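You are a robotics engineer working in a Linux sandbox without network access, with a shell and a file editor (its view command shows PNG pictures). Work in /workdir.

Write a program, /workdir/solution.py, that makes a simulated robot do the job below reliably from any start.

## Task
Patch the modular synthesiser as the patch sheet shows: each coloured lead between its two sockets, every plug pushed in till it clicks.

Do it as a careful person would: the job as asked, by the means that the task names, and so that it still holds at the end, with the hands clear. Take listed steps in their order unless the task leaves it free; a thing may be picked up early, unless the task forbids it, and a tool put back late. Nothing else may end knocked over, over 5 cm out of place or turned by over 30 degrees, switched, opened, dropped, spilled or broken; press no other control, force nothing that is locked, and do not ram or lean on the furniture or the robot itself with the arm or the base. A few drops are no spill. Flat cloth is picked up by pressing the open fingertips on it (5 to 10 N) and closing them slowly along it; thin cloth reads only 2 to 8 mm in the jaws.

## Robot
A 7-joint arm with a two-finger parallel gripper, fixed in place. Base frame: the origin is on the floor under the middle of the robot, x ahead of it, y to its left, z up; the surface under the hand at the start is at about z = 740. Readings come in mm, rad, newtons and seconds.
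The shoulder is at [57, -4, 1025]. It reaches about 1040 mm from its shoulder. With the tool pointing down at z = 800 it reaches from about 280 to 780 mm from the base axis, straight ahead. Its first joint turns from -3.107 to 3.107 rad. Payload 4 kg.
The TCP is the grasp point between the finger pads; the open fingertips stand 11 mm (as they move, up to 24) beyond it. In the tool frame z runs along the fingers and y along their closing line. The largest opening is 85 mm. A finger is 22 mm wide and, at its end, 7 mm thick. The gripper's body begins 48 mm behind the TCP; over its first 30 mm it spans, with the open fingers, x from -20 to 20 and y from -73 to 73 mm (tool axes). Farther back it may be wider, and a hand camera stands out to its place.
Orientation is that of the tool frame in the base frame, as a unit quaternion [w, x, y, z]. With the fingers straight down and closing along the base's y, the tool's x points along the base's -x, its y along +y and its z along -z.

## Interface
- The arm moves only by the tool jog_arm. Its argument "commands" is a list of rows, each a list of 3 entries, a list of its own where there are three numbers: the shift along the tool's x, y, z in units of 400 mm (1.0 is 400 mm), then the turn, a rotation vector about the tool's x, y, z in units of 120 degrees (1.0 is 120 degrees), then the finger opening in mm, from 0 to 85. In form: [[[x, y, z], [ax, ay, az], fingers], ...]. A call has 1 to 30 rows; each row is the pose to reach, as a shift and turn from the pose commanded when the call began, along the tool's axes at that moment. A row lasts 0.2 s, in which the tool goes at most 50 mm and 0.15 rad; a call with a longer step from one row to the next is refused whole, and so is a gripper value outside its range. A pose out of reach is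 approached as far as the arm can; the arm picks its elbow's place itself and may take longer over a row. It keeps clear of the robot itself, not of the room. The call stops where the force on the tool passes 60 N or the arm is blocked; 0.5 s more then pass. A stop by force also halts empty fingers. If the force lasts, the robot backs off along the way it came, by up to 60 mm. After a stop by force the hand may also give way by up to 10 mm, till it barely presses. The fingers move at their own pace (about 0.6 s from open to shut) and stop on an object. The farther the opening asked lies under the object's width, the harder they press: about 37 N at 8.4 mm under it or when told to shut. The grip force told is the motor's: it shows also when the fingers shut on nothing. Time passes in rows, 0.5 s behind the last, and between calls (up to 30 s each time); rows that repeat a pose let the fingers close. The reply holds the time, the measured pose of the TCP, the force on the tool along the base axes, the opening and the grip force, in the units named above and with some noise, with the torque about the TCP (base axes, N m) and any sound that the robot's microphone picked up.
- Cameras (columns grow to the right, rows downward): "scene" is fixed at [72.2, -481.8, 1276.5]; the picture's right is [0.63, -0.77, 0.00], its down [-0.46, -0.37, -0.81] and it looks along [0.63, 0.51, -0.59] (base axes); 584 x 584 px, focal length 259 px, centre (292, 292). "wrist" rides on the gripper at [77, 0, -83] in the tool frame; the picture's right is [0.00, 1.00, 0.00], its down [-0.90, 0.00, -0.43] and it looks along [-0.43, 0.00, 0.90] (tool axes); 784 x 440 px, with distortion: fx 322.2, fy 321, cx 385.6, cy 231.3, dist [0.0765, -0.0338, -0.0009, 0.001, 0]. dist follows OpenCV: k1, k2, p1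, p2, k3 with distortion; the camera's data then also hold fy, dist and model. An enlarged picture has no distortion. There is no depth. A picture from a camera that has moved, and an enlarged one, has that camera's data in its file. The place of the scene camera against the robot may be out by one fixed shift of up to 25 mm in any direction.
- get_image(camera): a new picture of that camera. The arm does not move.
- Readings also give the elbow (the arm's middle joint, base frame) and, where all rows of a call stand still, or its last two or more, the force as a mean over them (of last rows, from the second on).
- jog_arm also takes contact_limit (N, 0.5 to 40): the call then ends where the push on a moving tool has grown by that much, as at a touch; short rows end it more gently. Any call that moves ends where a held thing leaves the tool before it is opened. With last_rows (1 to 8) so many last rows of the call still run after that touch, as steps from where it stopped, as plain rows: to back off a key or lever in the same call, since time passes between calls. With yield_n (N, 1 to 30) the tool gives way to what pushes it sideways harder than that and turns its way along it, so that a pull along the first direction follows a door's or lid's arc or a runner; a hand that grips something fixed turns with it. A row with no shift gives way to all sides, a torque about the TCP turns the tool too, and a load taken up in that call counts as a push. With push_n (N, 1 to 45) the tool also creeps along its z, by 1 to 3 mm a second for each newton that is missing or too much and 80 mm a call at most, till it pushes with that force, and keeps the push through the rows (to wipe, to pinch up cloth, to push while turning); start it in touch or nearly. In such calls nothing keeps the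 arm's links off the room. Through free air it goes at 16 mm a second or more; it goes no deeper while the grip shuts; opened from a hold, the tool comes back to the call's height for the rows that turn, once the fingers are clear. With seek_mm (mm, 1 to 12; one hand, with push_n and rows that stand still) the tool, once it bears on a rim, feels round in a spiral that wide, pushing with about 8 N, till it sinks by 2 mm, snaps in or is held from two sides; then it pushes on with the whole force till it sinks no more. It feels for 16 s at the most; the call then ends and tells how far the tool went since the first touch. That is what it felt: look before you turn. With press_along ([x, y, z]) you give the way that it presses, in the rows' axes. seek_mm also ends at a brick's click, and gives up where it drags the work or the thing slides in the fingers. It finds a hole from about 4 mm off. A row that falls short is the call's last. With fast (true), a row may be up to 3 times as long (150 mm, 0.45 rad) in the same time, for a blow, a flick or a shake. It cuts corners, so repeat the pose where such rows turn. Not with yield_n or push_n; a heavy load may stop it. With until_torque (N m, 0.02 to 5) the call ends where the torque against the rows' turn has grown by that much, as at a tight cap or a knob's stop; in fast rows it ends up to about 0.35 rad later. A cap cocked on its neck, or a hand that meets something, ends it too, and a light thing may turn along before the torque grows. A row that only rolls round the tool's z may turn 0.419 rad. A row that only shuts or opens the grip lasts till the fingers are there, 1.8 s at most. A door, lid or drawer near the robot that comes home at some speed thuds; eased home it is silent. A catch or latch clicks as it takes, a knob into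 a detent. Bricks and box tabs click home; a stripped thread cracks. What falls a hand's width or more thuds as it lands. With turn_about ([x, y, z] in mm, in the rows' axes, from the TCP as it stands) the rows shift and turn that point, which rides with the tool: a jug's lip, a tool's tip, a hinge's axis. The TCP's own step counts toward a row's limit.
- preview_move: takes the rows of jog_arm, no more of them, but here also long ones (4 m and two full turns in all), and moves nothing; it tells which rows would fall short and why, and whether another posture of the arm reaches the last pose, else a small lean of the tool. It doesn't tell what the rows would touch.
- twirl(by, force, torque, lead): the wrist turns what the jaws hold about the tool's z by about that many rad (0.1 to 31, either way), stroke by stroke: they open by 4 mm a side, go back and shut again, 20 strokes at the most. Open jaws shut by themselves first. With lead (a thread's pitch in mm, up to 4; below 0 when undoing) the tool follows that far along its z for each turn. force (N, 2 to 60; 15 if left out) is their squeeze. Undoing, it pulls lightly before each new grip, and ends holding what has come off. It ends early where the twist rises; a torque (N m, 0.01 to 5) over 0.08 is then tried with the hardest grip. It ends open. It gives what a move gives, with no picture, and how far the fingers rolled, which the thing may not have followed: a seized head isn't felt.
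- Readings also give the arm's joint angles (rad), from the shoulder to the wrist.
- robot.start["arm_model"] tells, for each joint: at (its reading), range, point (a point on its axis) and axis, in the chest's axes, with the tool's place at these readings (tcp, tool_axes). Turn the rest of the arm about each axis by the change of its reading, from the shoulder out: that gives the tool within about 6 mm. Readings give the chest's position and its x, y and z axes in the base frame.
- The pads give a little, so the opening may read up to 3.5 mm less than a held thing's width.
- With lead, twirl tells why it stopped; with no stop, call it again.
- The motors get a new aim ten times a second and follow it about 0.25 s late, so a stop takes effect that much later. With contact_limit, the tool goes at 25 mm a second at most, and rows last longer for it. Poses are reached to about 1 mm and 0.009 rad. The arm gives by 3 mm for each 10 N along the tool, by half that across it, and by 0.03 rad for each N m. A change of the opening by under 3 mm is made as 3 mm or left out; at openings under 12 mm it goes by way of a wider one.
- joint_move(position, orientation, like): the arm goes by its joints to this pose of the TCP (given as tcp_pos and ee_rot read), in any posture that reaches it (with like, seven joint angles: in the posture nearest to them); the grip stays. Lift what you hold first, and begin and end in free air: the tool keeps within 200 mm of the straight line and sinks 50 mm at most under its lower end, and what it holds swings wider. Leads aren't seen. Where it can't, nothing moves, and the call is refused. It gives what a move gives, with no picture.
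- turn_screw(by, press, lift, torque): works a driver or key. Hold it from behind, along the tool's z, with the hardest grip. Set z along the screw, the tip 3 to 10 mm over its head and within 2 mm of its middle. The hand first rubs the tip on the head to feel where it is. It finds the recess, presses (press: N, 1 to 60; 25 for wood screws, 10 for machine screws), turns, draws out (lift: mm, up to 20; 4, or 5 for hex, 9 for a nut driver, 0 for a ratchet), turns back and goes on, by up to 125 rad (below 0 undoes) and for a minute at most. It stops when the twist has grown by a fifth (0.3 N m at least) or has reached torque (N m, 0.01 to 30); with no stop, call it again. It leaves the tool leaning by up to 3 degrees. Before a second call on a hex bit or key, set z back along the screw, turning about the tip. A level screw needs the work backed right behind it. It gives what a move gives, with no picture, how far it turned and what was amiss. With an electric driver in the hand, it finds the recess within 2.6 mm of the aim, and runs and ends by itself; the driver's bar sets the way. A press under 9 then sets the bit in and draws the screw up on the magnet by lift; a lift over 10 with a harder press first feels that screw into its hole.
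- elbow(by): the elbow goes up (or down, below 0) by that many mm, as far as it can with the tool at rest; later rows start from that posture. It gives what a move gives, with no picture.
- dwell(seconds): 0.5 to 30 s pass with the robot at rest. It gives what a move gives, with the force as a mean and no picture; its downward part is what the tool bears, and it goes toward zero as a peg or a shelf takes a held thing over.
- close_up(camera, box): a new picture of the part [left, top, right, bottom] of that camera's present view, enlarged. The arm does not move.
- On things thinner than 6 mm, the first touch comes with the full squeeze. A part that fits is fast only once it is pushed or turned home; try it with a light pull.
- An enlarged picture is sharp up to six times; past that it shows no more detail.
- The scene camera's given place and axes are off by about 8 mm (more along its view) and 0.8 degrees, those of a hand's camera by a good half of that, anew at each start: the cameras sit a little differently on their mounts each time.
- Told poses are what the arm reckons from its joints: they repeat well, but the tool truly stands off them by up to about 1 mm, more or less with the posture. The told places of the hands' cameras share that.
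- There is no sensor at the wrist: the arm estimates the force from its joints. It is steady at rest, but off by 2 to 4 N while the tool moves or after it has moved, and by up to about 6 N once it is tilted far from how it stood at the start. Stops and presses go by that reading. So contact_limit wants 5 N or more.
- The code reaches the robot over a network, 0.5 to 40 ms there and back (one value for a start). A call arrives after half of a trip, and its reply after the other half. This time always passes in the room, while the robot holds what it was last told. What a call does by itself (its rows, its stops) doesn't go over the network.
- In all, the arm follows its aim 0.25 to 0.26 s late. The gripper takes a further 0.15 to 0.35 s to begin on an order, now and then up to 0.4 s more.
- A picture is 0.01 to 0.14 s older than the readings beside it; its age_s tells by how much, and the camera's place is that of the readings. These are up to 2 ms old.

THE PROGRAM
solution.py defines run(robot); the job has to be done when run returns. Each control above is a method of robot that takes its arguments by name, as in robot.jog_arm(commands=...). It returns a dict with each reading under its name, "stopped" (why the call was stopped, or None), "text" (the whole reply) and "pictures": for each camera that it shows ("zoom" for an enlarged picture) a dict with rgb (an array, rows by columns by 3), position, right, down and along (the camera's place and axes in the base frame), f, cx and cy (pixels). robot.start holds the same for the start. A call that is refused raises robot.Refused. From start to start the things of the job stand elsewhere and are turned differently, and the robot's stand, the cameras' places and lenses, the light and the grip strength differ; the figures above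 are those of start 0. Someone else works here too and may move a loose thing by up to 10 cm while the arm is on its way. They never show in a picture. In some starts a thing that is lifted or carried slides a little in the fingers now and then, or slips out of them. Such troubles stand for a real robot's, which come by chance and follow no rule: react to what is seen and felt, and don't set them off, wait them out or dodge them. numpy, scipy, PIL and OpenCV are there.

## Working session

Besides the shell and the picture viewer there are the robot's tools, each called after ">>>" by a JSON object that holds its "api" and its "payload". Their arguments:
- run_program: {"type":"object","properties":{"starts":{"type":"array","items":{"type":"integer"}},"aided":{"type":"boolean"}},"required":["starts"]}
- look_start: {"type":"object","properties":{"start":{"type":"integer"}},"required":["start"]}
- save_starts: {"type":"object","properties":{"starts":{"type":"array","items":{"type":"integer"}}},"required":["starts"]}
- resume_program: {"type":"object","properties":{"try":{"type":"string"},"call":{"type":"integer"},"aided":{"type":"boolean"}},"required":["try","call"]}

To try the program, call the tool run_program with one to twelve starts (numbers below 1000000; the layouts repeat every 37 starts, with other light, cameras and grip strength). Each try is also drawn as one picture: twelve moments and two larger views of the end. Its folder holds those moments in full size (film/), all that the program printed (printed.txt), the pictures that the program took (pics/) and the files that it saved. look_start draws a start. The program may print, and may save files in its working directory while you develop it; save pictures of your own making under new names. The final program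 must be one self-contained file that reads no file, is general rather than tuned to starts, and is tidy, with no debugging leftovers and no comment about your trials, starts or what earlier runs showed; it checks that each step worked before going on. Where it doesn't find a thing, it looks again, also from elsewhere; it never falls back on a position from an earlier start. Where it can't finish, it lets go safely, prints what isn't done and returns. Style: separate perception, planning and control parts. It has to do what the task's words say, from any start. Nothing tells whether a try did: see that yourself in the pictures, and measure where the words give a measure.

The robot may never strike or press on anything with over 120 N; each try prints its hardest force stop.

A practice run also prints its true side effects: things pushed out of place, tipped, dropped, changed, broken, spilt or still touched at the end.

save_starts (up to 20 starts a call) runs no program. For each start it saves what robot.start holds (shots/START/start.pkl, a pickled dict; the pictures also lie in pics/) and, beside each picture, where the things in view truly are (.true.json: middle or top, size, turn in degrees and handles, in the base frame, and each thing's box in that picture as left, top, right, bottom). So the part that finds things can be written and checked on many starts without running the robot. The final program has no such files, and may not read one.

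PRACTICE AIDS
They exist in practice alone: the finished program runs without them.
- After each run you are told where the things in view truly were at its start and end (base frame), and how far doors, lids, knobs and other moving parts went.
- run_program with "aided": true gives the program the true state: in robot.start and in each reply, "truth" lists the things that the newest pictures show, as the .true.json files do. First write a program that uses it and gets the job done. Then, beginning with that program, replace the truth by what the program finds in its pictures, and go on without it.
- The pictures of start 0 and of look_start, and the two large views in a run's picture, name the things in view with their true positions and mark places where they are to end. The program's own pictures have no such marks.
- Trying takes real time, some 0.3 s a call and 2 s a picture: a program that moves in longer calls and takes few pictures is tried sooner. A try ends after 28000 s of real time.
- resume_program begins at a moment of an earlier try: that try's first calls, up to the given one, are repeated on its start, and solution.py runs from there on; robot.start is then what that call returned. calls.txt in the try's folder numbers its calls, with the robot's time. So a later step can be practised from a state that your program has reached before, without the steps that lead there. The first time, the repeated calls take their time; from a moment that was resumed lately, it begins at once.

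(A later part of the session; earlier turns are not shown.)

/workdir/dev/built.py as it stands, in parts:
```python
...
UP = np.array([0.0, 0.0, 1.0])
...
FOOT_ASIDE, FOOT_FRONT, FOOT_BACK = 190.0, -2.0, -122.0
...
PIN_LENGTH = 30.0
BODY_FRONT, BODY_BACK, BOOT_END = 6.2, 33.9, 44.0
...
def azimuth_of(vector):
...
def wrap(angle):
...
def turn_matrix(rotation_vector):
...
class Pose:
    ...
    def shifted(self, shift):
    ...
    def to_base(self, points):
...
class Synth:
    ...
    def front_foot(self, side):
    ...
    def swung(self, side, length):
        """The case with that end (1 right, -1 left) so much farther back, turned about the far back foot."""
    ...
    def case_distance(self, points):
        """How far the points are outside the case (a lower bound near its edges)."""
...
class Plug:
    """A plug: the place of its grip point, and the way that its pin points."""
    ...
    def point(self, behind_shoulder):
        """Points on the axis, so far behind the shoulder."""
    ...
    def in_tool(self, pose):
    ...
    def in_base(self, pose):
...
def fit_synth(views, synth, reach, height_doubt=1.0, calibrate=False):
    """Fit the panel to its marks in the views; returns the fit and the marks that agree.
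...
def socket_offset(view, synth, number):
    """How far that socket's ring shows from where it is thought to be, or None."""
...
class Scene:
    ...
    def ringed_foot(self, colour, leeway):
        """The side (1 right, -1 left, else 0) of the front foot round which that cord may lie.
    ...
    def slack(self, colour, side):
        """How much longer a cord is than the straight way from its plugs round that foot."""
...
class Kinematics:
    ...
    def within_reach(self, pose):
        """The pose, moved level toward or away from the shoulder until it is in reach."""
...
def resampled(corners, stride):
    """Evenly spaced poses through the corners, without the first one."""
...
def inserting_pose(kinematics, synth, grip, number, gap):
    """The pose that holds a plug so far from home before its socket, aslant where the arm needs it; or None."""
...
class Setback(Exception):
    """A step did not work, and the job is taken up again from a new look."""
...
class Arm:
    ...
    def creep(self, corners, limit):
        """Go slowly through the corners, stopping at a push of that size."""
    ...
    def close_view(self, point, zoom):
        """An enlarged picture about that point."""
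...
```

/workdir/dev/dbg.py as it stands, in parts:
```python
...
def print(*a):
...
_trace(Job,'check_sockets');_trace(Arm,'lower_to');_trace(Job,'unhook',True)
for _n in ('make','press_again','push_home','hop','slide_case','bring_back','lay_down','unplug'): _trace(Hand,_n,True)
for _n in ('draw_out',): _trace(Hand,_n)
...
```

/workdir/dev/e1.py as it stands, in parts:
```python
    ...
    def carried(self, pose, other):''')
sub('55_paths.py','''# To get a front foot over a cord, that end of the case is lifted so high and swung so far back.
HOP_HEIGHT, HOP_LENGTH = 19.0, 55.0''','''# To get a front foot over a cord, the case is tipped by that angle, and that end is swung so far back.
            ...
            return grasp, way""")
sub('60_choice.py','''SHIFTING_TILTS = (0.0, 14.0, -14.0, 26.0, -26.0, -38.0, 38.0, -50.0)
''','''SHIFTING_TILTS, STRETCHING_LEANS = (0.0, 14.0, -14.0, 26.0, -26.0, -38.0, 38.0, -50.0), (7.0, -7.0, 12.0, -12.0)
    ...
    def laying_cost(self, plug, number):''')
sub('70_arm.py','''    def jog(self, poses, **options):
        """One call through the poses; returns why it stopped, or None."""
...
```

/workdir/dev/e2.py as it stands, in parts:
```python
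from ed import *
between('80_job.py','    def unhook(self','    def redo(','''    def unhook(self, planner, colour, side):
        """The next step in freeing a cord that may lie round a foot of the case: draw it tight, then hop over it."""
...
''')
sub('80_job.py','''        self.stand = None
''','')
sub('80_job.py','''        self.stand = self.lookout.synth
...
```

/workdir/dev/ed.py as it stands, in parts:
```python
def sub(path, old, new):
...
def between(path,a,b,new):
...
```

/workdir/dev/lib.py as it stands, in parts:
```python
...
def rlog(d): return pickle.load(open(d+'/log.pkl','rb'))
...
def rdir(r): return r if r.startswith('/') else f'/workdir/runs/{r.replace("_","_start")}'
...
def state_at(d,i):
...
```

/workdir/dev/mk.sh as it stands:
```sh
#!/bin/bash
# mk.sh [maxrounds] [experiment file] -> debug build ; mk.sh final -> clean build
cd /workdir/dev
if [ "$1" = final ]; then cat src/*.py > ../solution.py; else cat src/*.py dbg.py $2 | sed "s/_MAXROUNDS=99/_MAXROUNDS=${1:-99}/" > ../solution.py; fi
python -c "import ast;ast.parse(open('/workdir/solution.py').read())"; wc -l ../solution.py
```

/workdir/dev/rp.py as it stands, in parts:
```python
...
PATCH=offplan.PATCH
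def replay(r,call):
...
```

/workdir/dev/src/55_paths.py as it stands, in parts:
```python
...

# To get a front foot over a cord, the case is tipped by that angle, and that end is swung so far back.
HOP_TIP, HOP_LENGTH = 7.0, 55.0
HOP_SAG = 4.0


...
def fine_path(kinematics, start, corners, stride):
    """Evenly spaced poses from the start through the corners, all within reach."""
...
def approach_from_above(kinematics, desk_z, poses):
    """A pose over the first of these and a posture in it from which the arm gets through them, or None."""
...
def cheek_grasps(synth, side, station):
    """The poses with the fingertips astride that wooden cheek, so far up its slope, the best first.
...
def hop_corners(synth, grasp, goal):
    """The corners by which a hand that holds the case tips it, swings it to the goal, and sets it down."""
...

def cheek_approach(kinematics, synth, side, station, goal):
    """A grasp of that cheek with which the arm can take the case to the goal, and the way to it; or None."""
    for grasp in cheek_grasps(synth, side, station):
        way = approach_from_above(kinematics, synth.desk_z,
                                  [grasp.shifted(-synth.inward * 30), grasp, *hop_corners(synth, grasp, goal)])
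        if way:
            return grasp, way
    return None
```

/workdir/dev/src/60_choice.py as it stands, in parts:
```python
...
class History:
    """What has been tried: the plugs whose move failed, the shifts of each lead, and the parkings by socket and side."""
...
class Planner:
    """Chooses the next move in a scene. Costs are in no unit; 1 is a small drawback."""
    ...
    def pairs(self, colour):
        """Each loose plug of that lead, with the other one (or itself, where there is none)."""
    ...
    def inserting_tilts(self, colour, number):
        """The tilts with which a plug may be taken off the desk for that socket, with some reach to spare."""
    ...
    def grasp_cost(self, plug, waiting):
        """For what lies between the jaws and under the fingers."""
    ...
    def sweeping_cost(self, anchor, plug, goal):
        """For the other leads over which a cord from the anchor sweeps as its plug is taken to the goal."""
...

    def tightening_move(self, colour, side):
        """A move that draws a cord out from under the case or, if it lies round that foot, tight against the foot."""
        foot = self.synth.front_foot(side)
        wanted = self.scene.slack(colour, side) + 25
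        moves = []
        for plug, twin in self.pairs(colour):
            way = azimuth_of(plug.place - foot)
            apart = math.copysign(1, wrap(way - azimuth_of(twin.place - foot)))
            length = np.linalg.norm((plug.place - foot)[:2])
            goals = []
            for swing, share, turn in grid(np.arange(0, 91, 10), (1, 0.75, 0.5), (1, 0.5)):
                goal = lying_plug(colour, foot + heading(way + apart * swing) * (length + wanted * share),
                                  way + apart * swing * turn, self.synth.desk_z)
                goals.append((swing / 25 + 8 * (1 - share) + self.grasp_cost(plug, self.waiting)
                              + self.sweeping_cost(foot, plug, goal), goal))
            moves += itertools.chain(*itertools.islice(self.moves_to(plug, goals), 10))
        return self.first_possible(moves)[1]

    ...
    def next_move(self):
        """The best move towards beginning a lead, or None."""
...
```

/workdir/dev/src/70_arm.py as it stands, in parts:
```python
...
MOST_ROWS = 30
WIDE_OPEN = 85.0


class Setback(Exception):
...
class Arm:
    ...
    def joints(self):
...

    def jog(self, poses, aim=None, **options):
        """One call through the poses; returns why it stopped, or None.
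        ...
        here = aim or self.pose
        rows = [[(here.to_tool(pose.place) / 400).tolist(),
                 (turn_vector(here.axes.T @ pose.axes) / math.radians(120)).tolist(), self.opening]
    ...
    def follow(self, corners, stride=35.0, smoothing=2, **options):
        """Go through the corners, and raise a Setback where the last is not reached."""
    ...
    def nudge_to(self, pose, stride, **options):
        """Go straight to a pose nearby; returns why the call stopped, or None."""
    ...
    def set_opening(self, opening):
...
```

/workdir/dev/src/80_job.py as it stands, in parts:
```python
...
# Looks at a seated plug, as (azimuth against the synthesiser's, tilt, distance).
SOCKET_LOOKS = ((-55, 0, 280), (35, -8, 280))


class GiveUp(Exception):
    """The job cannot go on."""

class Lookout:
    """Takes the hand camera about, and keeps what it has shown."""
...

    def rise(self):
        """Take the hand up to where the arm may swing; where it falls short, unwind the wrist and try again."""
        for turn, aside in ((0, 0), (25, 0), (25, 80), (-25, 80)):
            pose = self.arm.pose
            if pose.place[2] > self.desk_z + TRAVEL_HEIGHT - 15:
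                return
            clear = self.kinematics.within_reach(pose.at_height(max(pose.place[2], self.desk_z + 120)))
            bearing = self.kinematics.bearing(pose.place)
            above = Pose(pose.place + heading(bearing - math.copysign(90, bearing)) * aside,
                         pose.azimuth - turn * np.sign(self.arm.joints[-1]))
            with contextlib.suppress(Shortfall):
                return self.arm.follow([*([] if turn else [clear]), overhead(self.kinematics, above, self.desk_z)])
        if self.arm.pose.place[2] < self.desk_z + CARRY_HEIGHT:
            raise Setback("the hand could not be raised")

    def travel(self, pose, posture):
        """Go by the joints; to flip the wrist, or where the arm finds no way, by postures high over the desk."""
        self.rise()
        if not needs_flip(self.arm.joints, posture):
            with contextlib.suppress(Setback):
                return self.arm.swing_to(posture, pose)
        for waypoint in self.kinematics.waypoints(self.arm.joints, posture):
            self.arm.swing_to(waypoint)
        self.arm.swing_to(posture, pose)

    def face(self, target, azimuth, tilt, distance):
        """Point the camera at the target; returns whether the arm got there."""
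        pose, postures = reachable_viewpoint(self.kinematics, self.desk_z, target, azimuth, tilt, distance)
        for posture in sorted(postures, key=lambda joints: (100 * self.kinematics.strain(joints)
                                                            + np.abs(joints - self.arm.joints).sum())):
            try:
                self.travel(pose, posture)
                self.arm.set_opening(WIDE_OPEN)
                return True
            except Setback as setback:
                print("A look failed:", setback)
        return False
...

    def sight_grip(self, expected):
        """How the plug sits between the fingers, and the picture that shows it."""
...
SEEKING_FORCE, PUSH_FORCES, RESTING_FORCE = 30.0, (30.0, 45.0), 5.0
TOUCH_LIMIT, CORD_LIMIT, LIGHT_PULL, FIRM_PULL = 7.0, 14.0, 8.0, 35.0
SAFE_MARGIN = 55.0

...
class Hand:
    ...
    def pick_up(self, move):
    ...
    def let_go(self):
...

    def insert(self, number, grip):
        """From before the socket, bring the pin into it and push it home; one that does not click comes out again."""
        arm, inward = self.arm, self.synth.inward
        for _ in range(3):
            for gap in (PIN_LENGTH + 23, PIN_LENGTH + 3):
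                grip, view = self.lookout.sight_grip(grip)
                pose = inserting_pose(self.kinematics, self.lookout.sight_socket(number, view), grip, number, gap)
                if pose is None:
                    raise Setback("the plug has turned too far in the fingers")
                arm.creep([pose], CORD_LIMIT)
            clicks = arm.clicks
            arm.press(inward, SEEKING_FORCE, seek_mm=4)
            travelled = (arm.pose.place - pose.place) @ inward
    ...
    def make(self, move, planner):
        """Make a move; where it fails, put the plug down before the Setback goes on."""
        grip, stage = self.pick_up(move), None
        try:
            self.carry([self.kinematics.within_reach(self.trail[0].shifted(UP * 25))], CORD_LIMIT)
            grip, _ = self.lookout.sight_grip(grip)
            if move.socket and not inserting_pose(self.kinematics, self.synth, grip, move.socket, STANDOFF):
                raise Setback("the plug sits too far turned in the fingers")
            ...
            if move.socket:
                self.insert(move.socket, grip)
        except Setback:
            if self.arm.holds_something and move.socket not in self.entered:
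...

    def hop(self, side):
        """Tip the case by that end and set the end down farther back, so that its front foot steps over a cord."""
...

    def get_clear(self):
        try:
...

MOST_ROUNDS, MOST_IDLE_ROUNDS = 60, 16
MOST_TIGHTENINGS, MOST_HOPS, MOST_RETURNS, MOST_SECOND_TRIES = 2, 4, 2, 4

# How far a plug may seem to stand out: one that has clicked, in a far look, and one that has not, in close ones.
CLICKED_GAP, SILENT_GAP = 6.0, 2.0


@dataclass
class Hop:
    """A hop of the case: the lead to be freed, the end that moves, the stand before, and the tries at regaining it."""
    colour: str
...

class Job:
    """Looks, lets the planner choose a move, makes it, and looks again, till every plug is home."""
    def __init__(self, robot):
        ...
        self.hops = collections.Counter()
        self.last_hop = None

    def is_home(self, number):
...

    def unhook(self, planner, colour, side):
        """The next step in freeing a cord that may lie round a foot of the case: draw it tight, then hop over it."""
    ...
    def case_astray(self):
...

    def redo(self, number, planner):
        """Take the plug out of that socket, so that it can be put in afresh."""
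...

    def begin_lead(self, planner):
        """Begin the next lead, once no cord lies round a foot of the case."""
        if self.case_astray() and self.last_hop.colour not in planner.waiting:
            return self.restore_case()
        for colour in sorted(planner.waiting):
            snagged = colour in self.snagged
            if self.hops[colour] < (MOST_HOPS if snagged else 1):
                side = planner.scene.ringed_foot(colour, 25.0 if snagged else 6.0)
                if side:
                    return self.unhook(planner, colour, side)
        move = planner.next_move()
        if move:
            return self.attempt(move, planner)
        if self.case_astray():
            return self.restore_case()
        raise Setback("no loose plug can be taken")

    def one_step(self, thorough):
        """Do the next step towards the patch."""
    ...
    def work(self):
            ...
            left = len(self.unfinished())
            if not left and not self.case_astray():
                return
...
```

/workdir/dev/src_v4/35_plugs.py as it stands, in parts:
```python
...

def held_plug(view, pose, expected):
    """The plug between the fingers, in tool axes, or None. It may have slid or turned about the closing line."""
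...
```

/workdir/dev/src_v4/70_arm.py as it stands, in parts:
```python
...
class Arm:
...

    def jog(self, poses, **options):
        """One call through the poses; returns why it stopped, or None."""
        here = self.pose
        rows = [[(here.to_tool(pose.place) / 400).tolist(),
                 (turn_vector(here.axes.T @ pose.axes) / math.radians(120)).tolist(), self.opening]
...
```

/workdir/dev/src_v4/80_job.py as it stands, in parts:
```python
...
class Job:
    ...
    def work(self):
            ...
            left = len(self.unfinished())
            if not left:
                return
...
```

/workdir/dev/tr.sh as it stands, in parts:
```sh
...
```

View /workdir/dev/o.png

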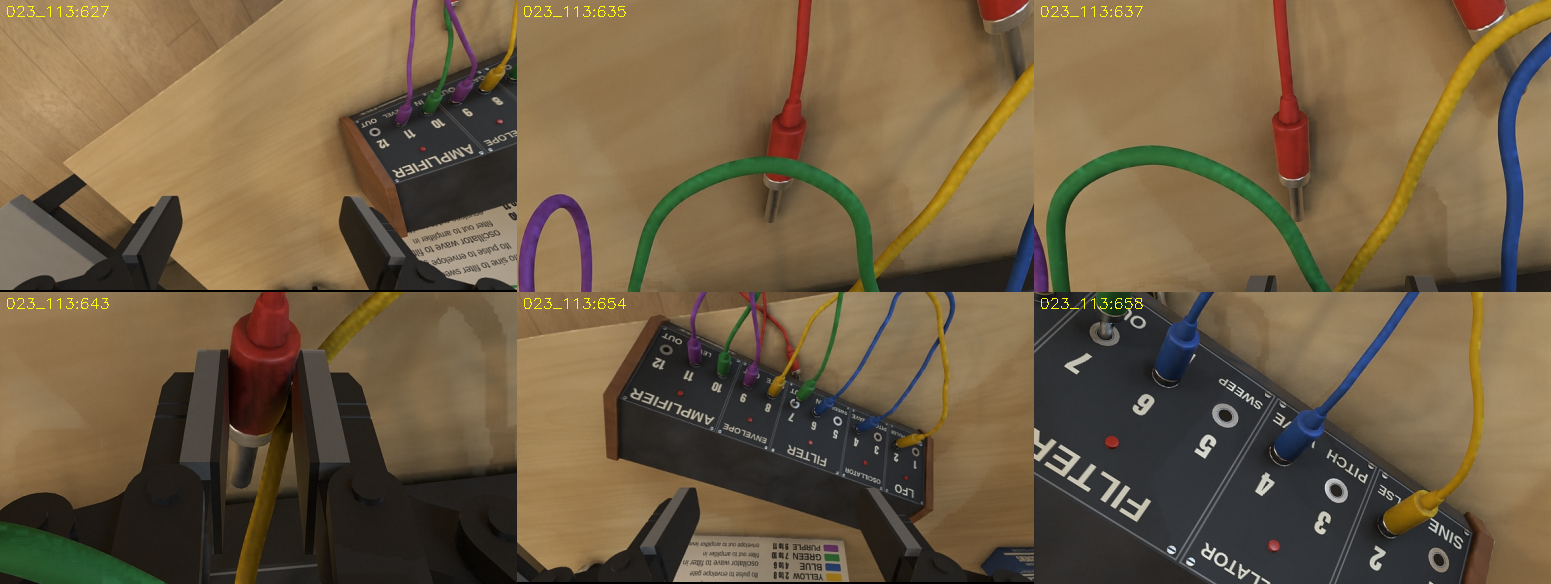

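```bash
cd /workdir/dev; cp -r src src_v5; cat mksee.py; python - <<'E'
from ed import *
between('35_plugs.py','def held_plug(',None,'''def held_plug(view, pose, taken):
    """The plug between the fingers, in tool axes, or None. It may have slid or turned since it was taken."""
    def fit(along, down, turn):
        guess = Plug(taken.colour, taken.place + taken.axis * along + (0, 0, down),
                     turn_matrix((0, math.radians(turn), 0)) @ taken.axis)
        plug, agreement = fit_plug([view], guess.in_base(pose), pose.axes, (3, 1.5, 2, 8, 1))
        return plug.in_tool(pose), agreement

    plug, agreement = fit(0, 0, 0)
    if agreement < 0.8:
        plug, agreement = max(itertools.starmap(fit, grid((0, -7, 7, -14, 14), (0, -4, 4), (0, -15, 15))),
                              key=lambda found: found[1] - 0.012 * math.dist(found[0].place, taken.place))
    return plug if agreement > 0.6 else None
''')
between('80_job.py','    def sight_grip(','\n\n# ====','''    def sight_grip(self, taken):
        """How the plug sits between the fingers now (None where that does not show), and the picture."""
        pose = self.arm.pose
        view = self.arm.close_view(pose.to_base(taken.point(-12)), 2.5)
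        return held_plug(view, pose, taken), view

    def sight_socket(self, number, view):
        """The panel, shifted to where that socket's ring shows, or else the marks round it; or None."""
        offset = socket_offset(view, self.synth, number)
        if offset is not None:
            return replace(self.synth, origin=self.synth.origin + offset)
        synth, marks = fit_synth([self.arm.view()], self.synth, 3.9, height_doubt=0.5)
        return synth if len(marks) >= 4 else None
''')
sub('80_job.py','''    def insert(self, number, grip):
        """From before the socket, bring the pin into it and push it home; one that does not click comes out again."""
        arm, inward = self.arm, self.synth.inward
        for _ in range(3):
            for gap in (PIN_LENGTH + 23, PIN_LENGTH + 3):
                grip, view = self.lookout.sight_grip(grip)
                pose = inserting_pose(self.kinematics, self.lookout.sight_socket(number, view), grip, number, gap)
                if pose is None:
                    raise Setback("the plug has turned too far in the fingers")
                arm.creep([pose], CORD_LIMIT)
            clicks = arm.clicks
''','''    def aim(self, number, taken):
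        """Bring the pin close to that socket in two steps, each after a look at both; returns the last pose."""
        grip = synth = None
        for gap in (PIN_LENGTH + 23, PIN_LENGTH + 3):
            seen, view = self.lookout.sight_grip(taken)
            grip, synth = seen or grip, self.lookout.sight_socket(number, view) or synth
            if synth is None:
                raise Setback("the panel is not where it was seen")
            pose = inserting_pose(self.kinematics, synth, grip or taken, number, gap)
            if pose is None or not self.arm.holds_plug:
                raise Setback(f"the {taken.colour} plug is not held properly")
            self.arm.creep([pose], CORD_LIMIT)
        return pose

    def insert(self, number, grip):
        """From before the socket, bring the pin into it and push it home; one that does not click comes out again."""
        arm, inward = self.arm, self.synth.inward
        for _ in range(3):
            pose = self.aim(number, grip)
            clicks = arm.clicks
''')
sub('80_job.py','''        grip, stage = self.pick_up(move), None
        try:
            self.carry([self.kinematics.within_reach(self.trail[0].shifted(UP * 25))], CORD_LIMIT)
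            grip, _ = self.lookout.sight_grip(grip)
''','''        taken = grip = self.pick_up(move)
        stage = None
        try:
            self.carry([self.kinematics.within_reach(self.trail[0].shifted(UP * 25))], CORD_LIMIT)
            grip = self.lookout.sight_grip(taken)[0] or taken
''')
sub('80_job.py','''                self.insert(move.socket, grip)
        except Setback:''','''                self.insert(move.socket, taken)
        except Setback:''')
E
python - <<'E'
import sys;sys.path.insert(0,'/workdir/dev')
from lib import *
# forces after unguarded moves
for d in sorted(glob.glob('/workdir/runs/02[23]_start*')):
    try: L=rlog(d)
    except: continue
    o=[]
    for i,(n,kw,r) in enumerate(L):
        if 'ft_force' in r and r['width']>20 and np.linalg.norm(r['ft_force'])>11: o.append((i,n[:3],int(np.linalg.norm(r['ft_force'])),int(r['tcp_pos'][2]-740)))
    print(d[-12:],o[:12])
E
```

```text
from lib import *
r,c,side,tip=sys.argv[1],int(sys.argv[2]),int(sys.argv[3]),float(sys.argv[4])
cal,sy,e=state_at(rdir(r),c)
src=''.join(open(f).read() for f in sorted(glob.glob('src/*.py')))
open('../solution.py','w').write(src+f'''
def run(robot):
    np.set_printoptions(suppress=True,precision=1)
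    arm=object.__new__(Arm);arm.robot=robot;arm.reading=robot.start;arm.opening=0.0;arm.clicks=0
    sy=Synth(np.array({sy.origin.tolist()}),{float(sy.azimuth)})
    start=arm.pose;back=sy.swung({side},55)
    half=sy.tipped(start,7).shifted(UP*4);raised=sy.tipped(start,{tip}).shifted(UP*4);far=sy.carried(raised,back);down=sy.carried(start,back)
    def pic(n):
        r=robot.get_image(camera='wrist');print(n,((arm.pose.place-start.place)@sy.desk_axes),np.array(arm.reading['ft_force'])@sy.desk_axes,arm.width,np.round(arm.joints,2).tolist())
    pic('start');aim=start
    for n,p in (('half',half),('up',raised),('1/2',raised.blend(far,.5)),('far',far),('down',down)):
        arm.jog(resampled([aim,p],6.0),aim=aim);aim=p;pic(n)
''')
/022_start13 []
/022_start19 []
/022_start22 []
/022_start23 []
/022_start27 []
/022_start28 []
/022_start29 []
/022_start31 []
/022_start51 []
/022_start77 []
/022_start89 []
/022_start92 []
023_start112 []
023_start113 [(651, 'jog', 22, 209), (652, 'joi', 21, 294)]
023_start114 []
023_start116 []
023_start124 []
023_start125 []
023_start126 []
023_start129 []
023_start130 []
023_start131 []
023_start132 []
023_start138 []
```

```bash
cd /workdir/dev; python - <<'E'
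from ed import *
between('80_job.py','    def rise(self):','    def travel(self','''    def rise(self):
        """Take the hand up to where the arm may swing, shaking off any cord that holds it back."""
        for opening, twist in SHAKES:
            try:
                return self.climb(contact_limit=CORD_LIMIT)
            except Contact:
                self.shake(opening, twist)
        return self.climb()

    def climb(self, **options):
        """Go up; where the arm falls short, unwind the wrist and try again."""
        for turn, aside in ((0, 0), (25, 0), (25, 80), (-25, 80)):
            pose = self.arm.pose
            if pose.place[2] > self.desk_z + TRAVEL_HEIGHT - 15:
                return
            clear = self.kinematics.within_reach(pose.at_height(max(pose.place[2], self.desk_z + 120)))
            bearing = self.kinematics.bearing(pose.place)
            above = Pose(pose.place + heading(bearing - math.copysign(90, bearing)) * aside,
                         pose.azimuth - turn * np.sign(self.arm.joints[-1]))
            with contextlib.suppress(Shortfall):
                return self.arm.follow([*([] if turn else [clear]), overhead(self.kinematics, above, self.desk_z)],
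                                       **options)
        if self.arm.pose.place[2] < self.desk_z + CARRY_HEIGHT:
            raise Setback("the hand could not be raised")

    def shake(self, opening, twist):
        """Ease the pull of a cord that hangs on the hand, and work the fingers and the wrist to be rid of it."""
        pose = self.arm.pose
        eased = pose.shifted(-UP * np.clip(pose.place[2] - self.desk_z - 110, 0, 35))
        turned = self.kinematics.within_reach(replace(eased, azimuth=eased.azimuth + twist))
        if all(clears_things(step, opening, self.synth) for step in (eased, turned)):
            self.arm.nudge_to(eased, 15.0)
            self.arm.set_opening(opening)
            self.arm.nudge_to(turned, 15.0, contact_limit=CORD_LIMIT)

''')
sub('80_job.py','''SOCKET_LOOKS = ((-55, 0, 280), (35, -8, 280))
''','''SOCKET_LOOKS = ((-55, 0, 280), (35, -8, 280))

# Ways to shake off a cord, as (opening of the fingers, twist of the hand).
SHAKES = ((WIDE_OPEN, 0), (GRASP_OPENING, 45), (WIDE_OPEN, -90), (GRASP_OPENING, -45), (WIDE_OPEN, 135))
''')
sub('80_job.py','''TOUCH_LIMIT, CORD_LIMIT, LIGHT_PULL, FIRM_PULL = 7.0, 14.0, 8.0, 35.0
''','''LIGHT_PULL, FIRM_PULL = 8.0, 35.0
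''')
sub('70_arm.py','''WIDE_OPEN = 85.0
''','''WIDE_OPEN = 85.0
TOUCH_LIMIT, CORD_LIMIT = 7.0, 14.0
''')
E
cat > mkrise.py <<'E'
from lib import *
r,c=sys.argv[1],int(sys.argv[2])
cal,sy,e=state_at(rdir(r),c);L=rlog(rdir(r));S=L[0][2]
start={k:S[k] for k in ('arm_model','chest position','chest axes')}
src=''.join(open(f).read() for f in sorted(glob.glob('src/*.py')))
open('../solution.py','w').write(src+f'''
def run(robot):
    np.set_printoptions(suppress=True,precision=1)
    arm=object.__new__(Arm);arm.robot=robot;arm.reading=robot.start;arm.opening=24.0;arm.clicks=0;arm.kinematics=Kinematics({start})
    sy=Synth(np.array({sy.origin.tolist()}),{float(sy.azimuth)})
    lo=Lookout(arm);lo.synth=sy;sh=lo.shake
    def pic(n):
        robot.get_image(camera='wrist');robot.get_image(camera='scene');print(n,sy.desk_coordinates(arm.pose.place),round(arm.pose.azimuth-sy.azimuth),np.array(arm.reading['ft_force'])@sy.desk_axes,arm.width)
    def shake(*a):
        pic('stop');sh(*a);pic(a)
    lo.shake=shake;lo.rise();pic('end')
''')
E
python mkrise.py 023_113 650; grep -n "^65[01]\|^ *65[01]" /workdir/runs/023_start113/calls.txt | cut -c1-150
```

```text
650:650 1668.5 s jog_arm
651:651 1670.4 s jog_arm
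```

>>> {"api": "resume_program", "payload": {"try": "023_start113", "call": 650, "aided": true}}

```text
start 113: the program ran to its end; ended at 1681 s after 11 calls; force stops 0; side effects: none; picture: runs/027_start113/film.png
truly, at the start (base frame, mm): red synthesiser lead middle [621.0, 270.0, 743.0]; red synthesiser plug middle [525.0, 198.0, 747.0], turned -42.0 degrees; red synthesiser plug middle [559.0, 167.0, 747.0], turned -42.0 degrees; yellow synthesiser lead middle [153.0, 770.0, 745.0]; yellow synthesiser plug middle [23.0, 694.0, 747.0], turned -54.0 degrees; yellow synthesiser plug middle [88.0, 676.0, 747.0], turned -66.0 degrees; blue synthesiser lead middle [286.0, 508.0, 743.0]; blue synthesiser plug middle [283.0, 387.0, 747.0], turned 10.0 degrees; blue synthesiser plug middle [328.0, 395.0, 747.0], turned 10.0 degrees; green synthesiser lead middle [157.0, 697.0, 743.0]; green synthesiser plug middle [74.0, 611.0, 747.0], turned -36.0 degrees; green synthesiser plug middle [112.0, 586.0, 747.0], turned -32.0 degrees; purple synthesiser lead middle [740.0, 219.0, 743.0]; purple synthesiser plug middle [699.0, 106.0, 747.0], turned -9.0 degrees; purple synthesiser plug middle [744.0, 99.0, 747.0], turned -9.0 degrees
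truly, at the end (base frame, mm): red synthesiser lead middle [264.0, 291.0, 745.0]; red synthesiser plug middle [285.0, 391.0, 748.0], turned 154.0 degrees; red synthesiser plug middle [373.0, 353.0, 748.0], turned 109.0 degrees; yellow synthesiser lead middle [323.0, 426.0, 814.0]; yellow synthesiser plug middle [466.0, 417.0, 800.0], turned 123.0 degrees; yellow synthesiser plug middle [335.0, 588.0, 800.0], turned -167.0 degrees; blue synthesiser lead middle [312.0, 442.0, 812.0]; blue synthesiser plug middle [422.0, 474.0, 800.0], turned 102.0 degrees; blue synthesiser plug middle [379.0, 531.0, 800.0], turned 126.0 degrees; green synthesiser lead middle [390.0, 339.0, 836.0]; green synthesiser plug middle [510.0, 360.0, 800.0], turned 101.0 degrees; green synthesiser plug middle [444.0, 444.0, 802.0], turned 126.0 degrees; purple synthesiser lead middle [429.0, 294.0, 830.0]; purple synthesiser plug middle [488.0, 388.0, 800.0], turned 132.0 degrees; purple synthesiser plug middle [532.0, 331.0, 800.0], turned -118.0 degrees; modular synthesiser middle [487.0, 500.0, 804.0], turned -52.0 degrees
stop [ 44.5 135.1 177.1] -13 [-0.1 -6.3 -7. ] 24.3
(85.0, 0) [ 44.7 135.5 141.3] -14 [-0.  -1.3 -3.4] 85.1
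end [ 45.2 135.4 215.6] -13 [-0.3 -0.9 -2.7] 85.1
```

```bash
cd /workdir/dev; cat hops.py; for d in /workdir/runs/02[23]_start*; do if grep -q unhook $d/trace.txt 2>/dev/null; then r=$(basename $d | sed s/_start/_/); ./tr.sh $r | awk '/^==/{print;next} /unhook/{p=4} p>0{print; p--}' | cut -c1-130; fi; done | head -120
```

```text
from lib import *
import re
for r in sys.argv[1:]:
    d=rdir(r);L=rlog(d)
    for l in open(d+'/trace.txt'):
        m=re.match(r'\[(\d+)\|\d+\] hop (-?1)',l)
        if not m: continue
        c=int(m[1]);cal,sy,e=state_at(d,c)
        k=next(i for i in range(c,len(L)) if L[i][0]=='jog_arm' and L[i][1]['commands'][0][2]==0)
        p0=pose_at(L,k);out=f'{r}:{k} s{m[2]} at{sy.desk_coordinates(p0.place).round()} ti{p0.tilt:.0f} ff{L[k][2]["finger_force"]:.0f} w{L[k][2]["width"]}'
        i=k+1
        while L[i][1]['commands'][0][2]==0:
            x=L[i][2];out+=f'\n     {((pose_at(L,i).place-p0.place)@sy.desk_axes).round(1)} F{(np.array(x["ft_force"])@sy.desk_axes).round(0)} w{x["width"]} {(x["stopped"] or "")[:38]}';i+=1
        print(out)
== 022_13
[18|69] unhook  green -1
[18|69] make green@[-233 145 7.] az174 tilt0.0 f0 -> [-336 198 7.] turn-30 
[31|95]  ~ CONTACT
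[31|95] bring_back
[44|137] unhook  green -1
[44|137] hop -1
[52|165]  ~ CONTACT
[68|213] make blue@[127 159 7.] az-105 tilt18.0 f0 -> 6 park[-268 100.] turn105 bend-1 
== 022_19
[18|64] unhook  green -1
[18|64] make green@[-198 100 7.] az-175 tilt0.0 f0 -> [-454 125 7.] turn-40 
[31|94]  ~ CONTACT
[31|94] bring_back
[44|141] unhook  green -1
[44|141] hop -1
[48|164]  ~ CONTACT
[53|173]  ~ the held thing left the tool
== 022_27
[18|62] unhook  green -1
[18|62] make green@[-287 79 7.] az138 tilt0.0 f0 -> [-458 -51 7.] turn-34 
[43|139] unhook  green -1
[43|139] hop -1
[51|168]  ~ CONTACT
[54|172] Setback: the end of the case did not stay lifted
[65|205] unhook  green -1
[65|205] hop -1
[73|234]  ~ CONTACT
[76|239]  ~ CONTACT
[184|562] unhook  green -1
[184|562] hop -1
[192|590]  ~ CONTACT
[195|594] Setback: the end of the case did not stay lifted
[206|614] unhook  green -1
[206|614] hop -1
[210|626]  ~ CONTACT
[213|631] Setback: the end of the case did not stay lifted
== 022_51
[18|56] unhook  red 1
[18|56] make red@[231 110 7.] az-178 tilt0.0 f0 -> [458 95 7.] turn68 
[44|114] unhook  red 1
[44|114] hop 1
[48|137]  ~ CONTACT
[51|143]  ~ CONTACT
[154|401] unhook  red 1
[154|401] make red@[390 86 7.] az-139 tilt0.0 f0 -> [461 117 7.] turn25 
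[171|440]  ~ CONTACT
[171|440] bring_back
[184|465] unhook  red 1
[184|465] hop 1
[188|489]  ~ CONTACT
[191|492]  ~ CONTACT
[229|574] unhook  red 1
[229|574] hop 1
[237|602]  ~ CONTACT
[240|607]  ~ CONTACT
[537|1357] unhook  red 1
[537|1357] hop 1
[545|1385]  ~ CONTACT
[548|1391]  ~ CONTACT
== 022_77
[20|48] unhook  green -1
[20|48] make green@[-242 127 7.] az164 tilt0.0 f0 -> [-418 120 7.] turn-46 
[37|90]  ~ CONTACT
[37|90] bring_back
[50|121] unhook  green -1
[50|121] hop -1
[58|156]  ~ CONTACT
[61|162]  ~ CONTACT
[160|400] unhook  green -1
[160|400] make green@[-307 125 7.] az147 tilt0.0 f0 -> [-395 155 7.] turn-20 
[177|439]  ~ CONTACT
[177|439] bring_back
[190|470] unhook  green -1
[190|470] hop -1
[198|505]  ~ CONTACT
[213|533] make green@[-302 114 7.] az157 tilt22.0 f0 -> 7 park[-232 100.] turn-157 draw[-404 35.] bend-1 
[239|587] unhook  green -1
[239|587] make green@[-302 120 7.] az156 tilt26.0 f0 -> [-491 -16 7.] turn-69 
[258|636]   lowered short by 2.0
[268|660] unhook  green -1
[268|660] hop -1
[276|695]  ~ CONTACT
[291|723] make red@[221 157 7.] az145 tilt22.0 f0 -> 5 park[-304 100.] turn-145 bend-1 
[488|1268] unhook  green -1
[488|1268] hop -1
[496|1304]  ~ CONTACT
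[499|1309] Setback: the end of the case did not stay lifted
== 022_89
[18|55] unhook  green -1
[18|55] make green@[-264 120 7.] az162 tilt0.0 f0 -> [-362 194 7.] turn-23 
[35|101]  ~ CONTACT
[35|101] bring_back
[48|128] unhook  green -1
[48|128] hop -1
[52|140]  ~ CONTACT
[57|149]  ~ the held thing left the tool
== 022_92
[18|69] unhook  red 1
[18|69] make red@[244 102 7.] az-165 tilt0.0 f0 -> [473 10 7.] turn42 
[44|143] unhook  red 1
[44|143] hop 1
[48|152]  ~ CONTACT
[68|204] make blue@[89 97 7.] az-70 tilt14.0 f0 -> 6 park[-268 100.] turn70 bend1 
[217|640] unhook  red 1
[217|640] hop 1
[225|668]  ~ CONTACT
[245|720] make yellow@[-454 85 7.] az-169 tilt18.0 f0 -> 2 park[-472 100.] turn169 bend-1 
== 023_114
[18|46] unhook  green -1
[18|46] make green@[-242 128 7.] az164 tilt0.0 f0 l0 -> [-416 121 7.] turn-46 
[35|87]  ~ CONTACT
[35|87] bring_back
[52|128] unhook  green -1
[52|128] hop -1
[60|163]  ~ CONTACT
[73|193] make blue@[100 181 7.] az-128 tilt27.0 f0 l0 -> 4 park[160 100.] turn128 bend1 
== 023_124
[18|71] unhook  green -1
[18|71] make green@[-231 144 7.] az174 tilt0.0 f0 l0 -> [-336 200 7.] turn-30 
```

```bash
cd /workdir/dev; python - <<'E'
from ed import *
sub('55_paths.py','''HOP_TIP, HOP_LENGTH = 7.0, 55.0
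HOP_SAG = 4.0
''','''HOP_TIP, HOP_LENGTH = 8.0, 60.0
HOP_SAG = 2.0
''')
between('55_paths.py','def cheek_approach(',None,'''def cheek_approach(kinematics, synth, side, station, goal):
    """A grasp of that cheek with which the arm can take the case to the goal, and the way to it; or None.

    A straight wrist cannot follow a turn about every axis, so a grasp with a bent one is preferred.
    """
    options = []
    for grasp in cheek_grasps(synth, side, station):
        poses = [grasp.shifted(-synth.inward * 30), grasp, *hop_corners(synth, grasp, goal)]
        way = approach_from_above(kinematics, synth.desk_z, poses)
        if way:
            track = kinematics.follow(way[1], fine_path(kinematics, way[0], poses, 40))
            if min(abs(joints[5]) for joints in track[-4:]) > 0.4:
                return grasp, way
            options.append((grasp, way))
    return next(iter(options), None)
''')
between('70_arm.py','    def jog(self','        rows = [[','''    def jog(self, poses, **options):
        """One call through the poses; returns why it stopped, or None."""
        here = self.pose
''')
between('80_job.py','    def hop(self, side):','    def get_clear','''    def hop(self, side, length):
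        """Tip the case by that end and set the end down so much farther back, so that its foot steps over a cord."""
        goal = self.synth.swung(side, length)
        self.take_case(side, goal)
        corners = [self.arm.pose, *hop_corners(self.synth, self.arm.pose, goal)]
        rows = [pose for leg, stride in zip(zip(corners, corners[1:]), (7.0, 10.0, 7.0))
                for pose in [*resampled(leg, stride), leg[1]]]
        if self.arm.jog(rows):
            raise Setback("the end of the case did not stay lifted")
        self.let_go()

''')
between('80_job.py','MOST_ROUNDS, MOST_IDLE_ROUNDS','# How far a plug may seem','''MOST_ROUNDS, MOST_IDLE_ROUNDS = 60, 16
MOST_TIGHTENINGS, MOST_SECOND_TRIES = 2, 4

# So many hops are made over a cord that looks caught, and so many over one that has been felt to be.
MOST_HOPS_BY_SIGHT, MOST_HOPS = 3, 5

# How far the two ends of the case may be set back together; its middle then moves by half of that.
MOST_SETBACK = 80.0

''')
between('80_job.py','@dataclass\nclass Hop:','class Job:','')
sub('80_job.py','''        self.last_hop = None
''','''        self.stand = None
''')
between('80_job.py','    def unhook(self','    def redo(self','''    def displacements(self):
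        """How far each end of the case (1 right, -1 left) has been set back by hops."""
        synth = self.lookout.synth
        return {side: FOOT_FRONT - (self.stand or synth).desk_coordinates(synth.front_foot(side))[1] for side in (1, -1)}

    def restore_case(self):
        """Hop the end of the case that has been set back farther to where it stood."""
        side, length = max(self.displacements().items(), key=lambda end: end[1])
        self.hand.hop(side, -length)

    def unhook(self, planner, colour, side):
        """The next step in freeing a cord that may lie round a foot of the case: take up its slack, then hop over it."""
        room = MOST_DISPLACEMENT - sum(self.displacements().values())
        if room < 0.7 * HOP_LENGTH:
            return self.restore_case()
        if self.tightenings[colour] < MOST_TIGHTENINGS and planner.scene.slack(colour, side) > 2 * HOP_SLACK:
            self.tightenings[colour] += 1
            move = planner.tightening_move(colour, side)
            if move:
                try:
                    return self.hand.make(move, planner)
                except Contact:
                    self.tightenings[colour] = MOST_TIGHTENINGS
                    return self.hand.get_clear()
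        self.tightenings[colour] = 0
        self.hops[colour] += 1
        self.snagged.discard(colour)
        self.stand = self.stand or planner.synth
        return self.hand.hop(side, min(HOP_LENGTH, room))

''')
sub('80_job.py','MOST_SETBACK = 80.0','MOST_DISPLACEMENT = 80.0')
between('80_job.py','    def begin_lead(self','    def one_step','''    def begin_lead(self, planner):
        """Begin the next lead, once no cord lies round a foot of the case."""
        for colour in sorted(planner.waiting):
            most_hops, leeway = (MOST_HOPS, 25.0) if colour in self.snagged else (MOST_HOPS_BY_SIGHT, 6.0)
            side = planner.scene.ringed_foot(colour, leeway)
            if side and self.hops[colour] < most_hops:
                return self.unhook(planner, colour, side)
        move = planner.next_move()
        if move:
            return self.attempt(move, planner)
        if max(self.displacements().values()) > 25:
            return self.restore_case()
        raise Setback("no loose plug can be taken")

''')
sub('80_job.py','if not left and not self.case_astray():','if not left:')
sub('55_paths.py','''# To get a front foot over a cord, the case is tipped by that angle, and that end is swung so far back.
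HOP_TIP, HOP_LENGTH = 8.0, 60.0
HOP_SAG = 2.0
''','''# To get a front foot over a cord, the cord is left with so much slack (a taut one would wedge itself
# under the case), the case is tipped by that angle, and that end is swung so far back.
HOP_SLACK, HOP_TIP, HOP_LENGTH = 25.0, 8.0, 60.0
HOP_SAG = 2.0
''')
between('60_choice.py','    def tightening_move(','            goals = []','''    def tightening_move(self, colour, side):
        """A move that takes up most of the slack of a cord that may lie round that foot of the case."""
        foot = self.synth.front_foot(side)
        wanted = self.scene.slack(colour, side) - HOP_SLACK
        moves = []
        for plug, twin in self.pairs(colour):
            way = azimuth_of(plug.place - foot)
            apart = math.copysign(1, wrap(way - azimuth_of(twin.place - foot)))
            length = np.linalg.norm((plug.place - foot)[:2])
            own = (self.grasp_cost(plug, self.waiting)
                   + max(0.0, 70 - self.synth.case_distance(twin.point([-PIN_LENGTH, BOOT_END])).min()) / 10)
''')
sub('60_choice.py','''                goals.append((swing / 25 + 8 * (1 - share) + self.grasp_cost(plug, self.waiting)
                              + self.sweeping_cost(foot, plug, goal), goal))
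''','''                goals.append((own + swing / 25 + 8 * (1 - share) + self.sweeping_cost(foot, plug, goal), goal))
''')
E
sed -i "s/'hop','slide_case',/'hop',/" dbg.py
cat > t1.py <<'E'
from rp import *
import re
for r in ['023_114','023_124','023_125','023_126','023_129','023_130','023_138','022_19','022_92']:
    d=rdir(r)
    l=next((l for l in open(d+'/trace.txt') if 'unhook' in l),None)
    if not l: continue
    m=re.match(r'\[(\d+)\|\d+\] unhook +(\w+) (-?1)',l);c,col,side=int(m[1]),m[2],int(m[3])
    P,sc,sy,K,L=replay(r,c);mv=P.tightening_move(col,side)
    dc=sy.desk_coordinates
    print(r,col,side,'slack',round(sc.slack(col,side)),[dc(p.place)[:2].round().tolist() for p in sc.loose[col]],'->',mv and (dc(mv.plug.place)[:2].round(),dc(mv.goal.place)[:2].round(),mv.tilt))
    for ln in (60,80):
        g=sy.swung(side,ln);P2=Planner(replace(sc,synth=g),PATCH,K,History())
        print('   ',ln,[n for n in range(1,12) if not P2.inserting_tilts('red',n)],end='')
    g=sy.swung(side,60);a=cheek_approach(K,sy,side,-15,g);b=cheek_approach(K,g,side,-15,g.swung(side,-60))
    f=lambda a,s:a and (round(a[0].tilt),round(wrap(a[0].azimuth-sy.azimuth)),K.follow(a[1][1],fine_path(K,a[1][0],[a[0].shifted(-s.inward*30),a[0]],40))[-1])
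    print('  ',f(a,sy),f(b,g))
E
python t1.py
```

```text
023_114 green -1 slack 92 [[-242.0, 128.0], [-197.0, 140.0]] -> (array([-242.,  128.]), array([-353.,  127.]), 0.0)
    60 []    80 []   (55, 0, array([ 1.16,  0.9 , -0.19,  2.16,  2.71,  0.94,  0.2 ])) (-55, 171, array([ 1.34,  0.94, -0.05,  1.88,  2.38,  0.72, -2.83]))
023_124 green -1 slack 73 [[-231.0, 144.0], [-185.0, 149.0]] -> (array([-231.,  144.]), array([-277.,  177.]), 0.0)
    60 []    80 []   (-42, -180, array([ 0.58,  0.72, -0.28,  2.35, -1.11, -0.84,  0.24])) (-55, 171, array([ 0.77,  0.89, -0.09,  2.15, -1.21, -0.99,  0.15]))
023_125 red 1 slack 141 [[231.0, 110.0], [185.0, 112.0]] -> (array([231., 110.]), array([394., 115.]), 0.0)
    60 []    80 []   (18, 0, array([ 0.82,  0.57,  0.34,  2.1 , -0.96,  0.32, -1.99])) (5, 9, array([ 0.77,  0.74,  0.27,  1.6 , -0.32,  0.76, -2.51]))
023_126 green -1 slack 94 [[-264.0, 119.0], [-220.0, 134.0]] -> (array([-264.,  119.]), array([-329.,  157.]), 0.0)
    60 []    80 []   (55, 0, array([ 1.62,  0.9 , -0.07,  2.14, -0.98, -0.95, -3.  ])) (18, -9, array([1.47, 0.84, 0.17, 1.44, 0.14, 0.65, 2.27]))
023_129 red 1 slack 140 [[242.0, 103.0], [197.0, 115.0]] -> (array([242., 103.]), array([421., -27.]), 0.0)
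    60 []    80 []   (18, 0, array([-0.92,  0.55, -0.18,  2.14, -0.42,  0.23, -2.1 ])) (5, 9, array([-0.67,  0.69, -0.02,  1.69, -0.06,  0.69, -2.43]))
023_130 green -1 slack 164 [[-198.0, 101.0], [-152.0, 98.0]] -> (array([-152.,   98.]), array([-30., 184.]), 0.0)
    60 []    80 []   (30, 0, array([0.84, 0.76, 0.35, 1.81, 0.35, 0.19, 2.18])) (18, -9, array([0.58, 0.9 , 0.09, 1.27, 0.19, 0.73, 2.34]))
023_138 green -1 slack 119 [[-253.0, 110.0], [-287.0, 79.0]] -> (array([-287.,   79.]), array([-408.,  -41.]), 0.0)
    60 []    80 []   (18, 0, array([ 0.99,  0.66, -0.4 ,  1.95,  0.88,  0.39,  2.15])) (5, -9, array([ 0.95,  0.9 , -0.58,  1.41, -2.53, -0.93, -0.77]))
022_19 green -1 slack 165 [[-152.0, 97.0], [-198.0, 100.0]] -> (array([-152.,   97.]), array([-29., 185.]), 0.0)
    60 []    80 []   (30, 0, array([0.84, 0.75, 0.35, 1.81, 0.35, 0.19, 2.18])) (18, -9, array([0.58, 0.9 , 0.09, 1.28, 0.19, 0.73, 2.33]))
022_92 red 1 slack 141 [[244.0, 102.0], [200.0, 114.0]] -> (array([244., 102.]), array([421., -32.]), 0.0)
    60 []    80 []   (5, 0, array([-0.6 ,  0.58,  0.11,  1.94, -0.2 ,  0.56, -2.43])) (5, 9, array([-0.66,  0.69, -0.02,  1.7 , -0.06,  0.69, -2.44]))
```

```bash
cd /workdir/dev; ./mk.sh 4
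```

```text
2632 ../solution.py
```

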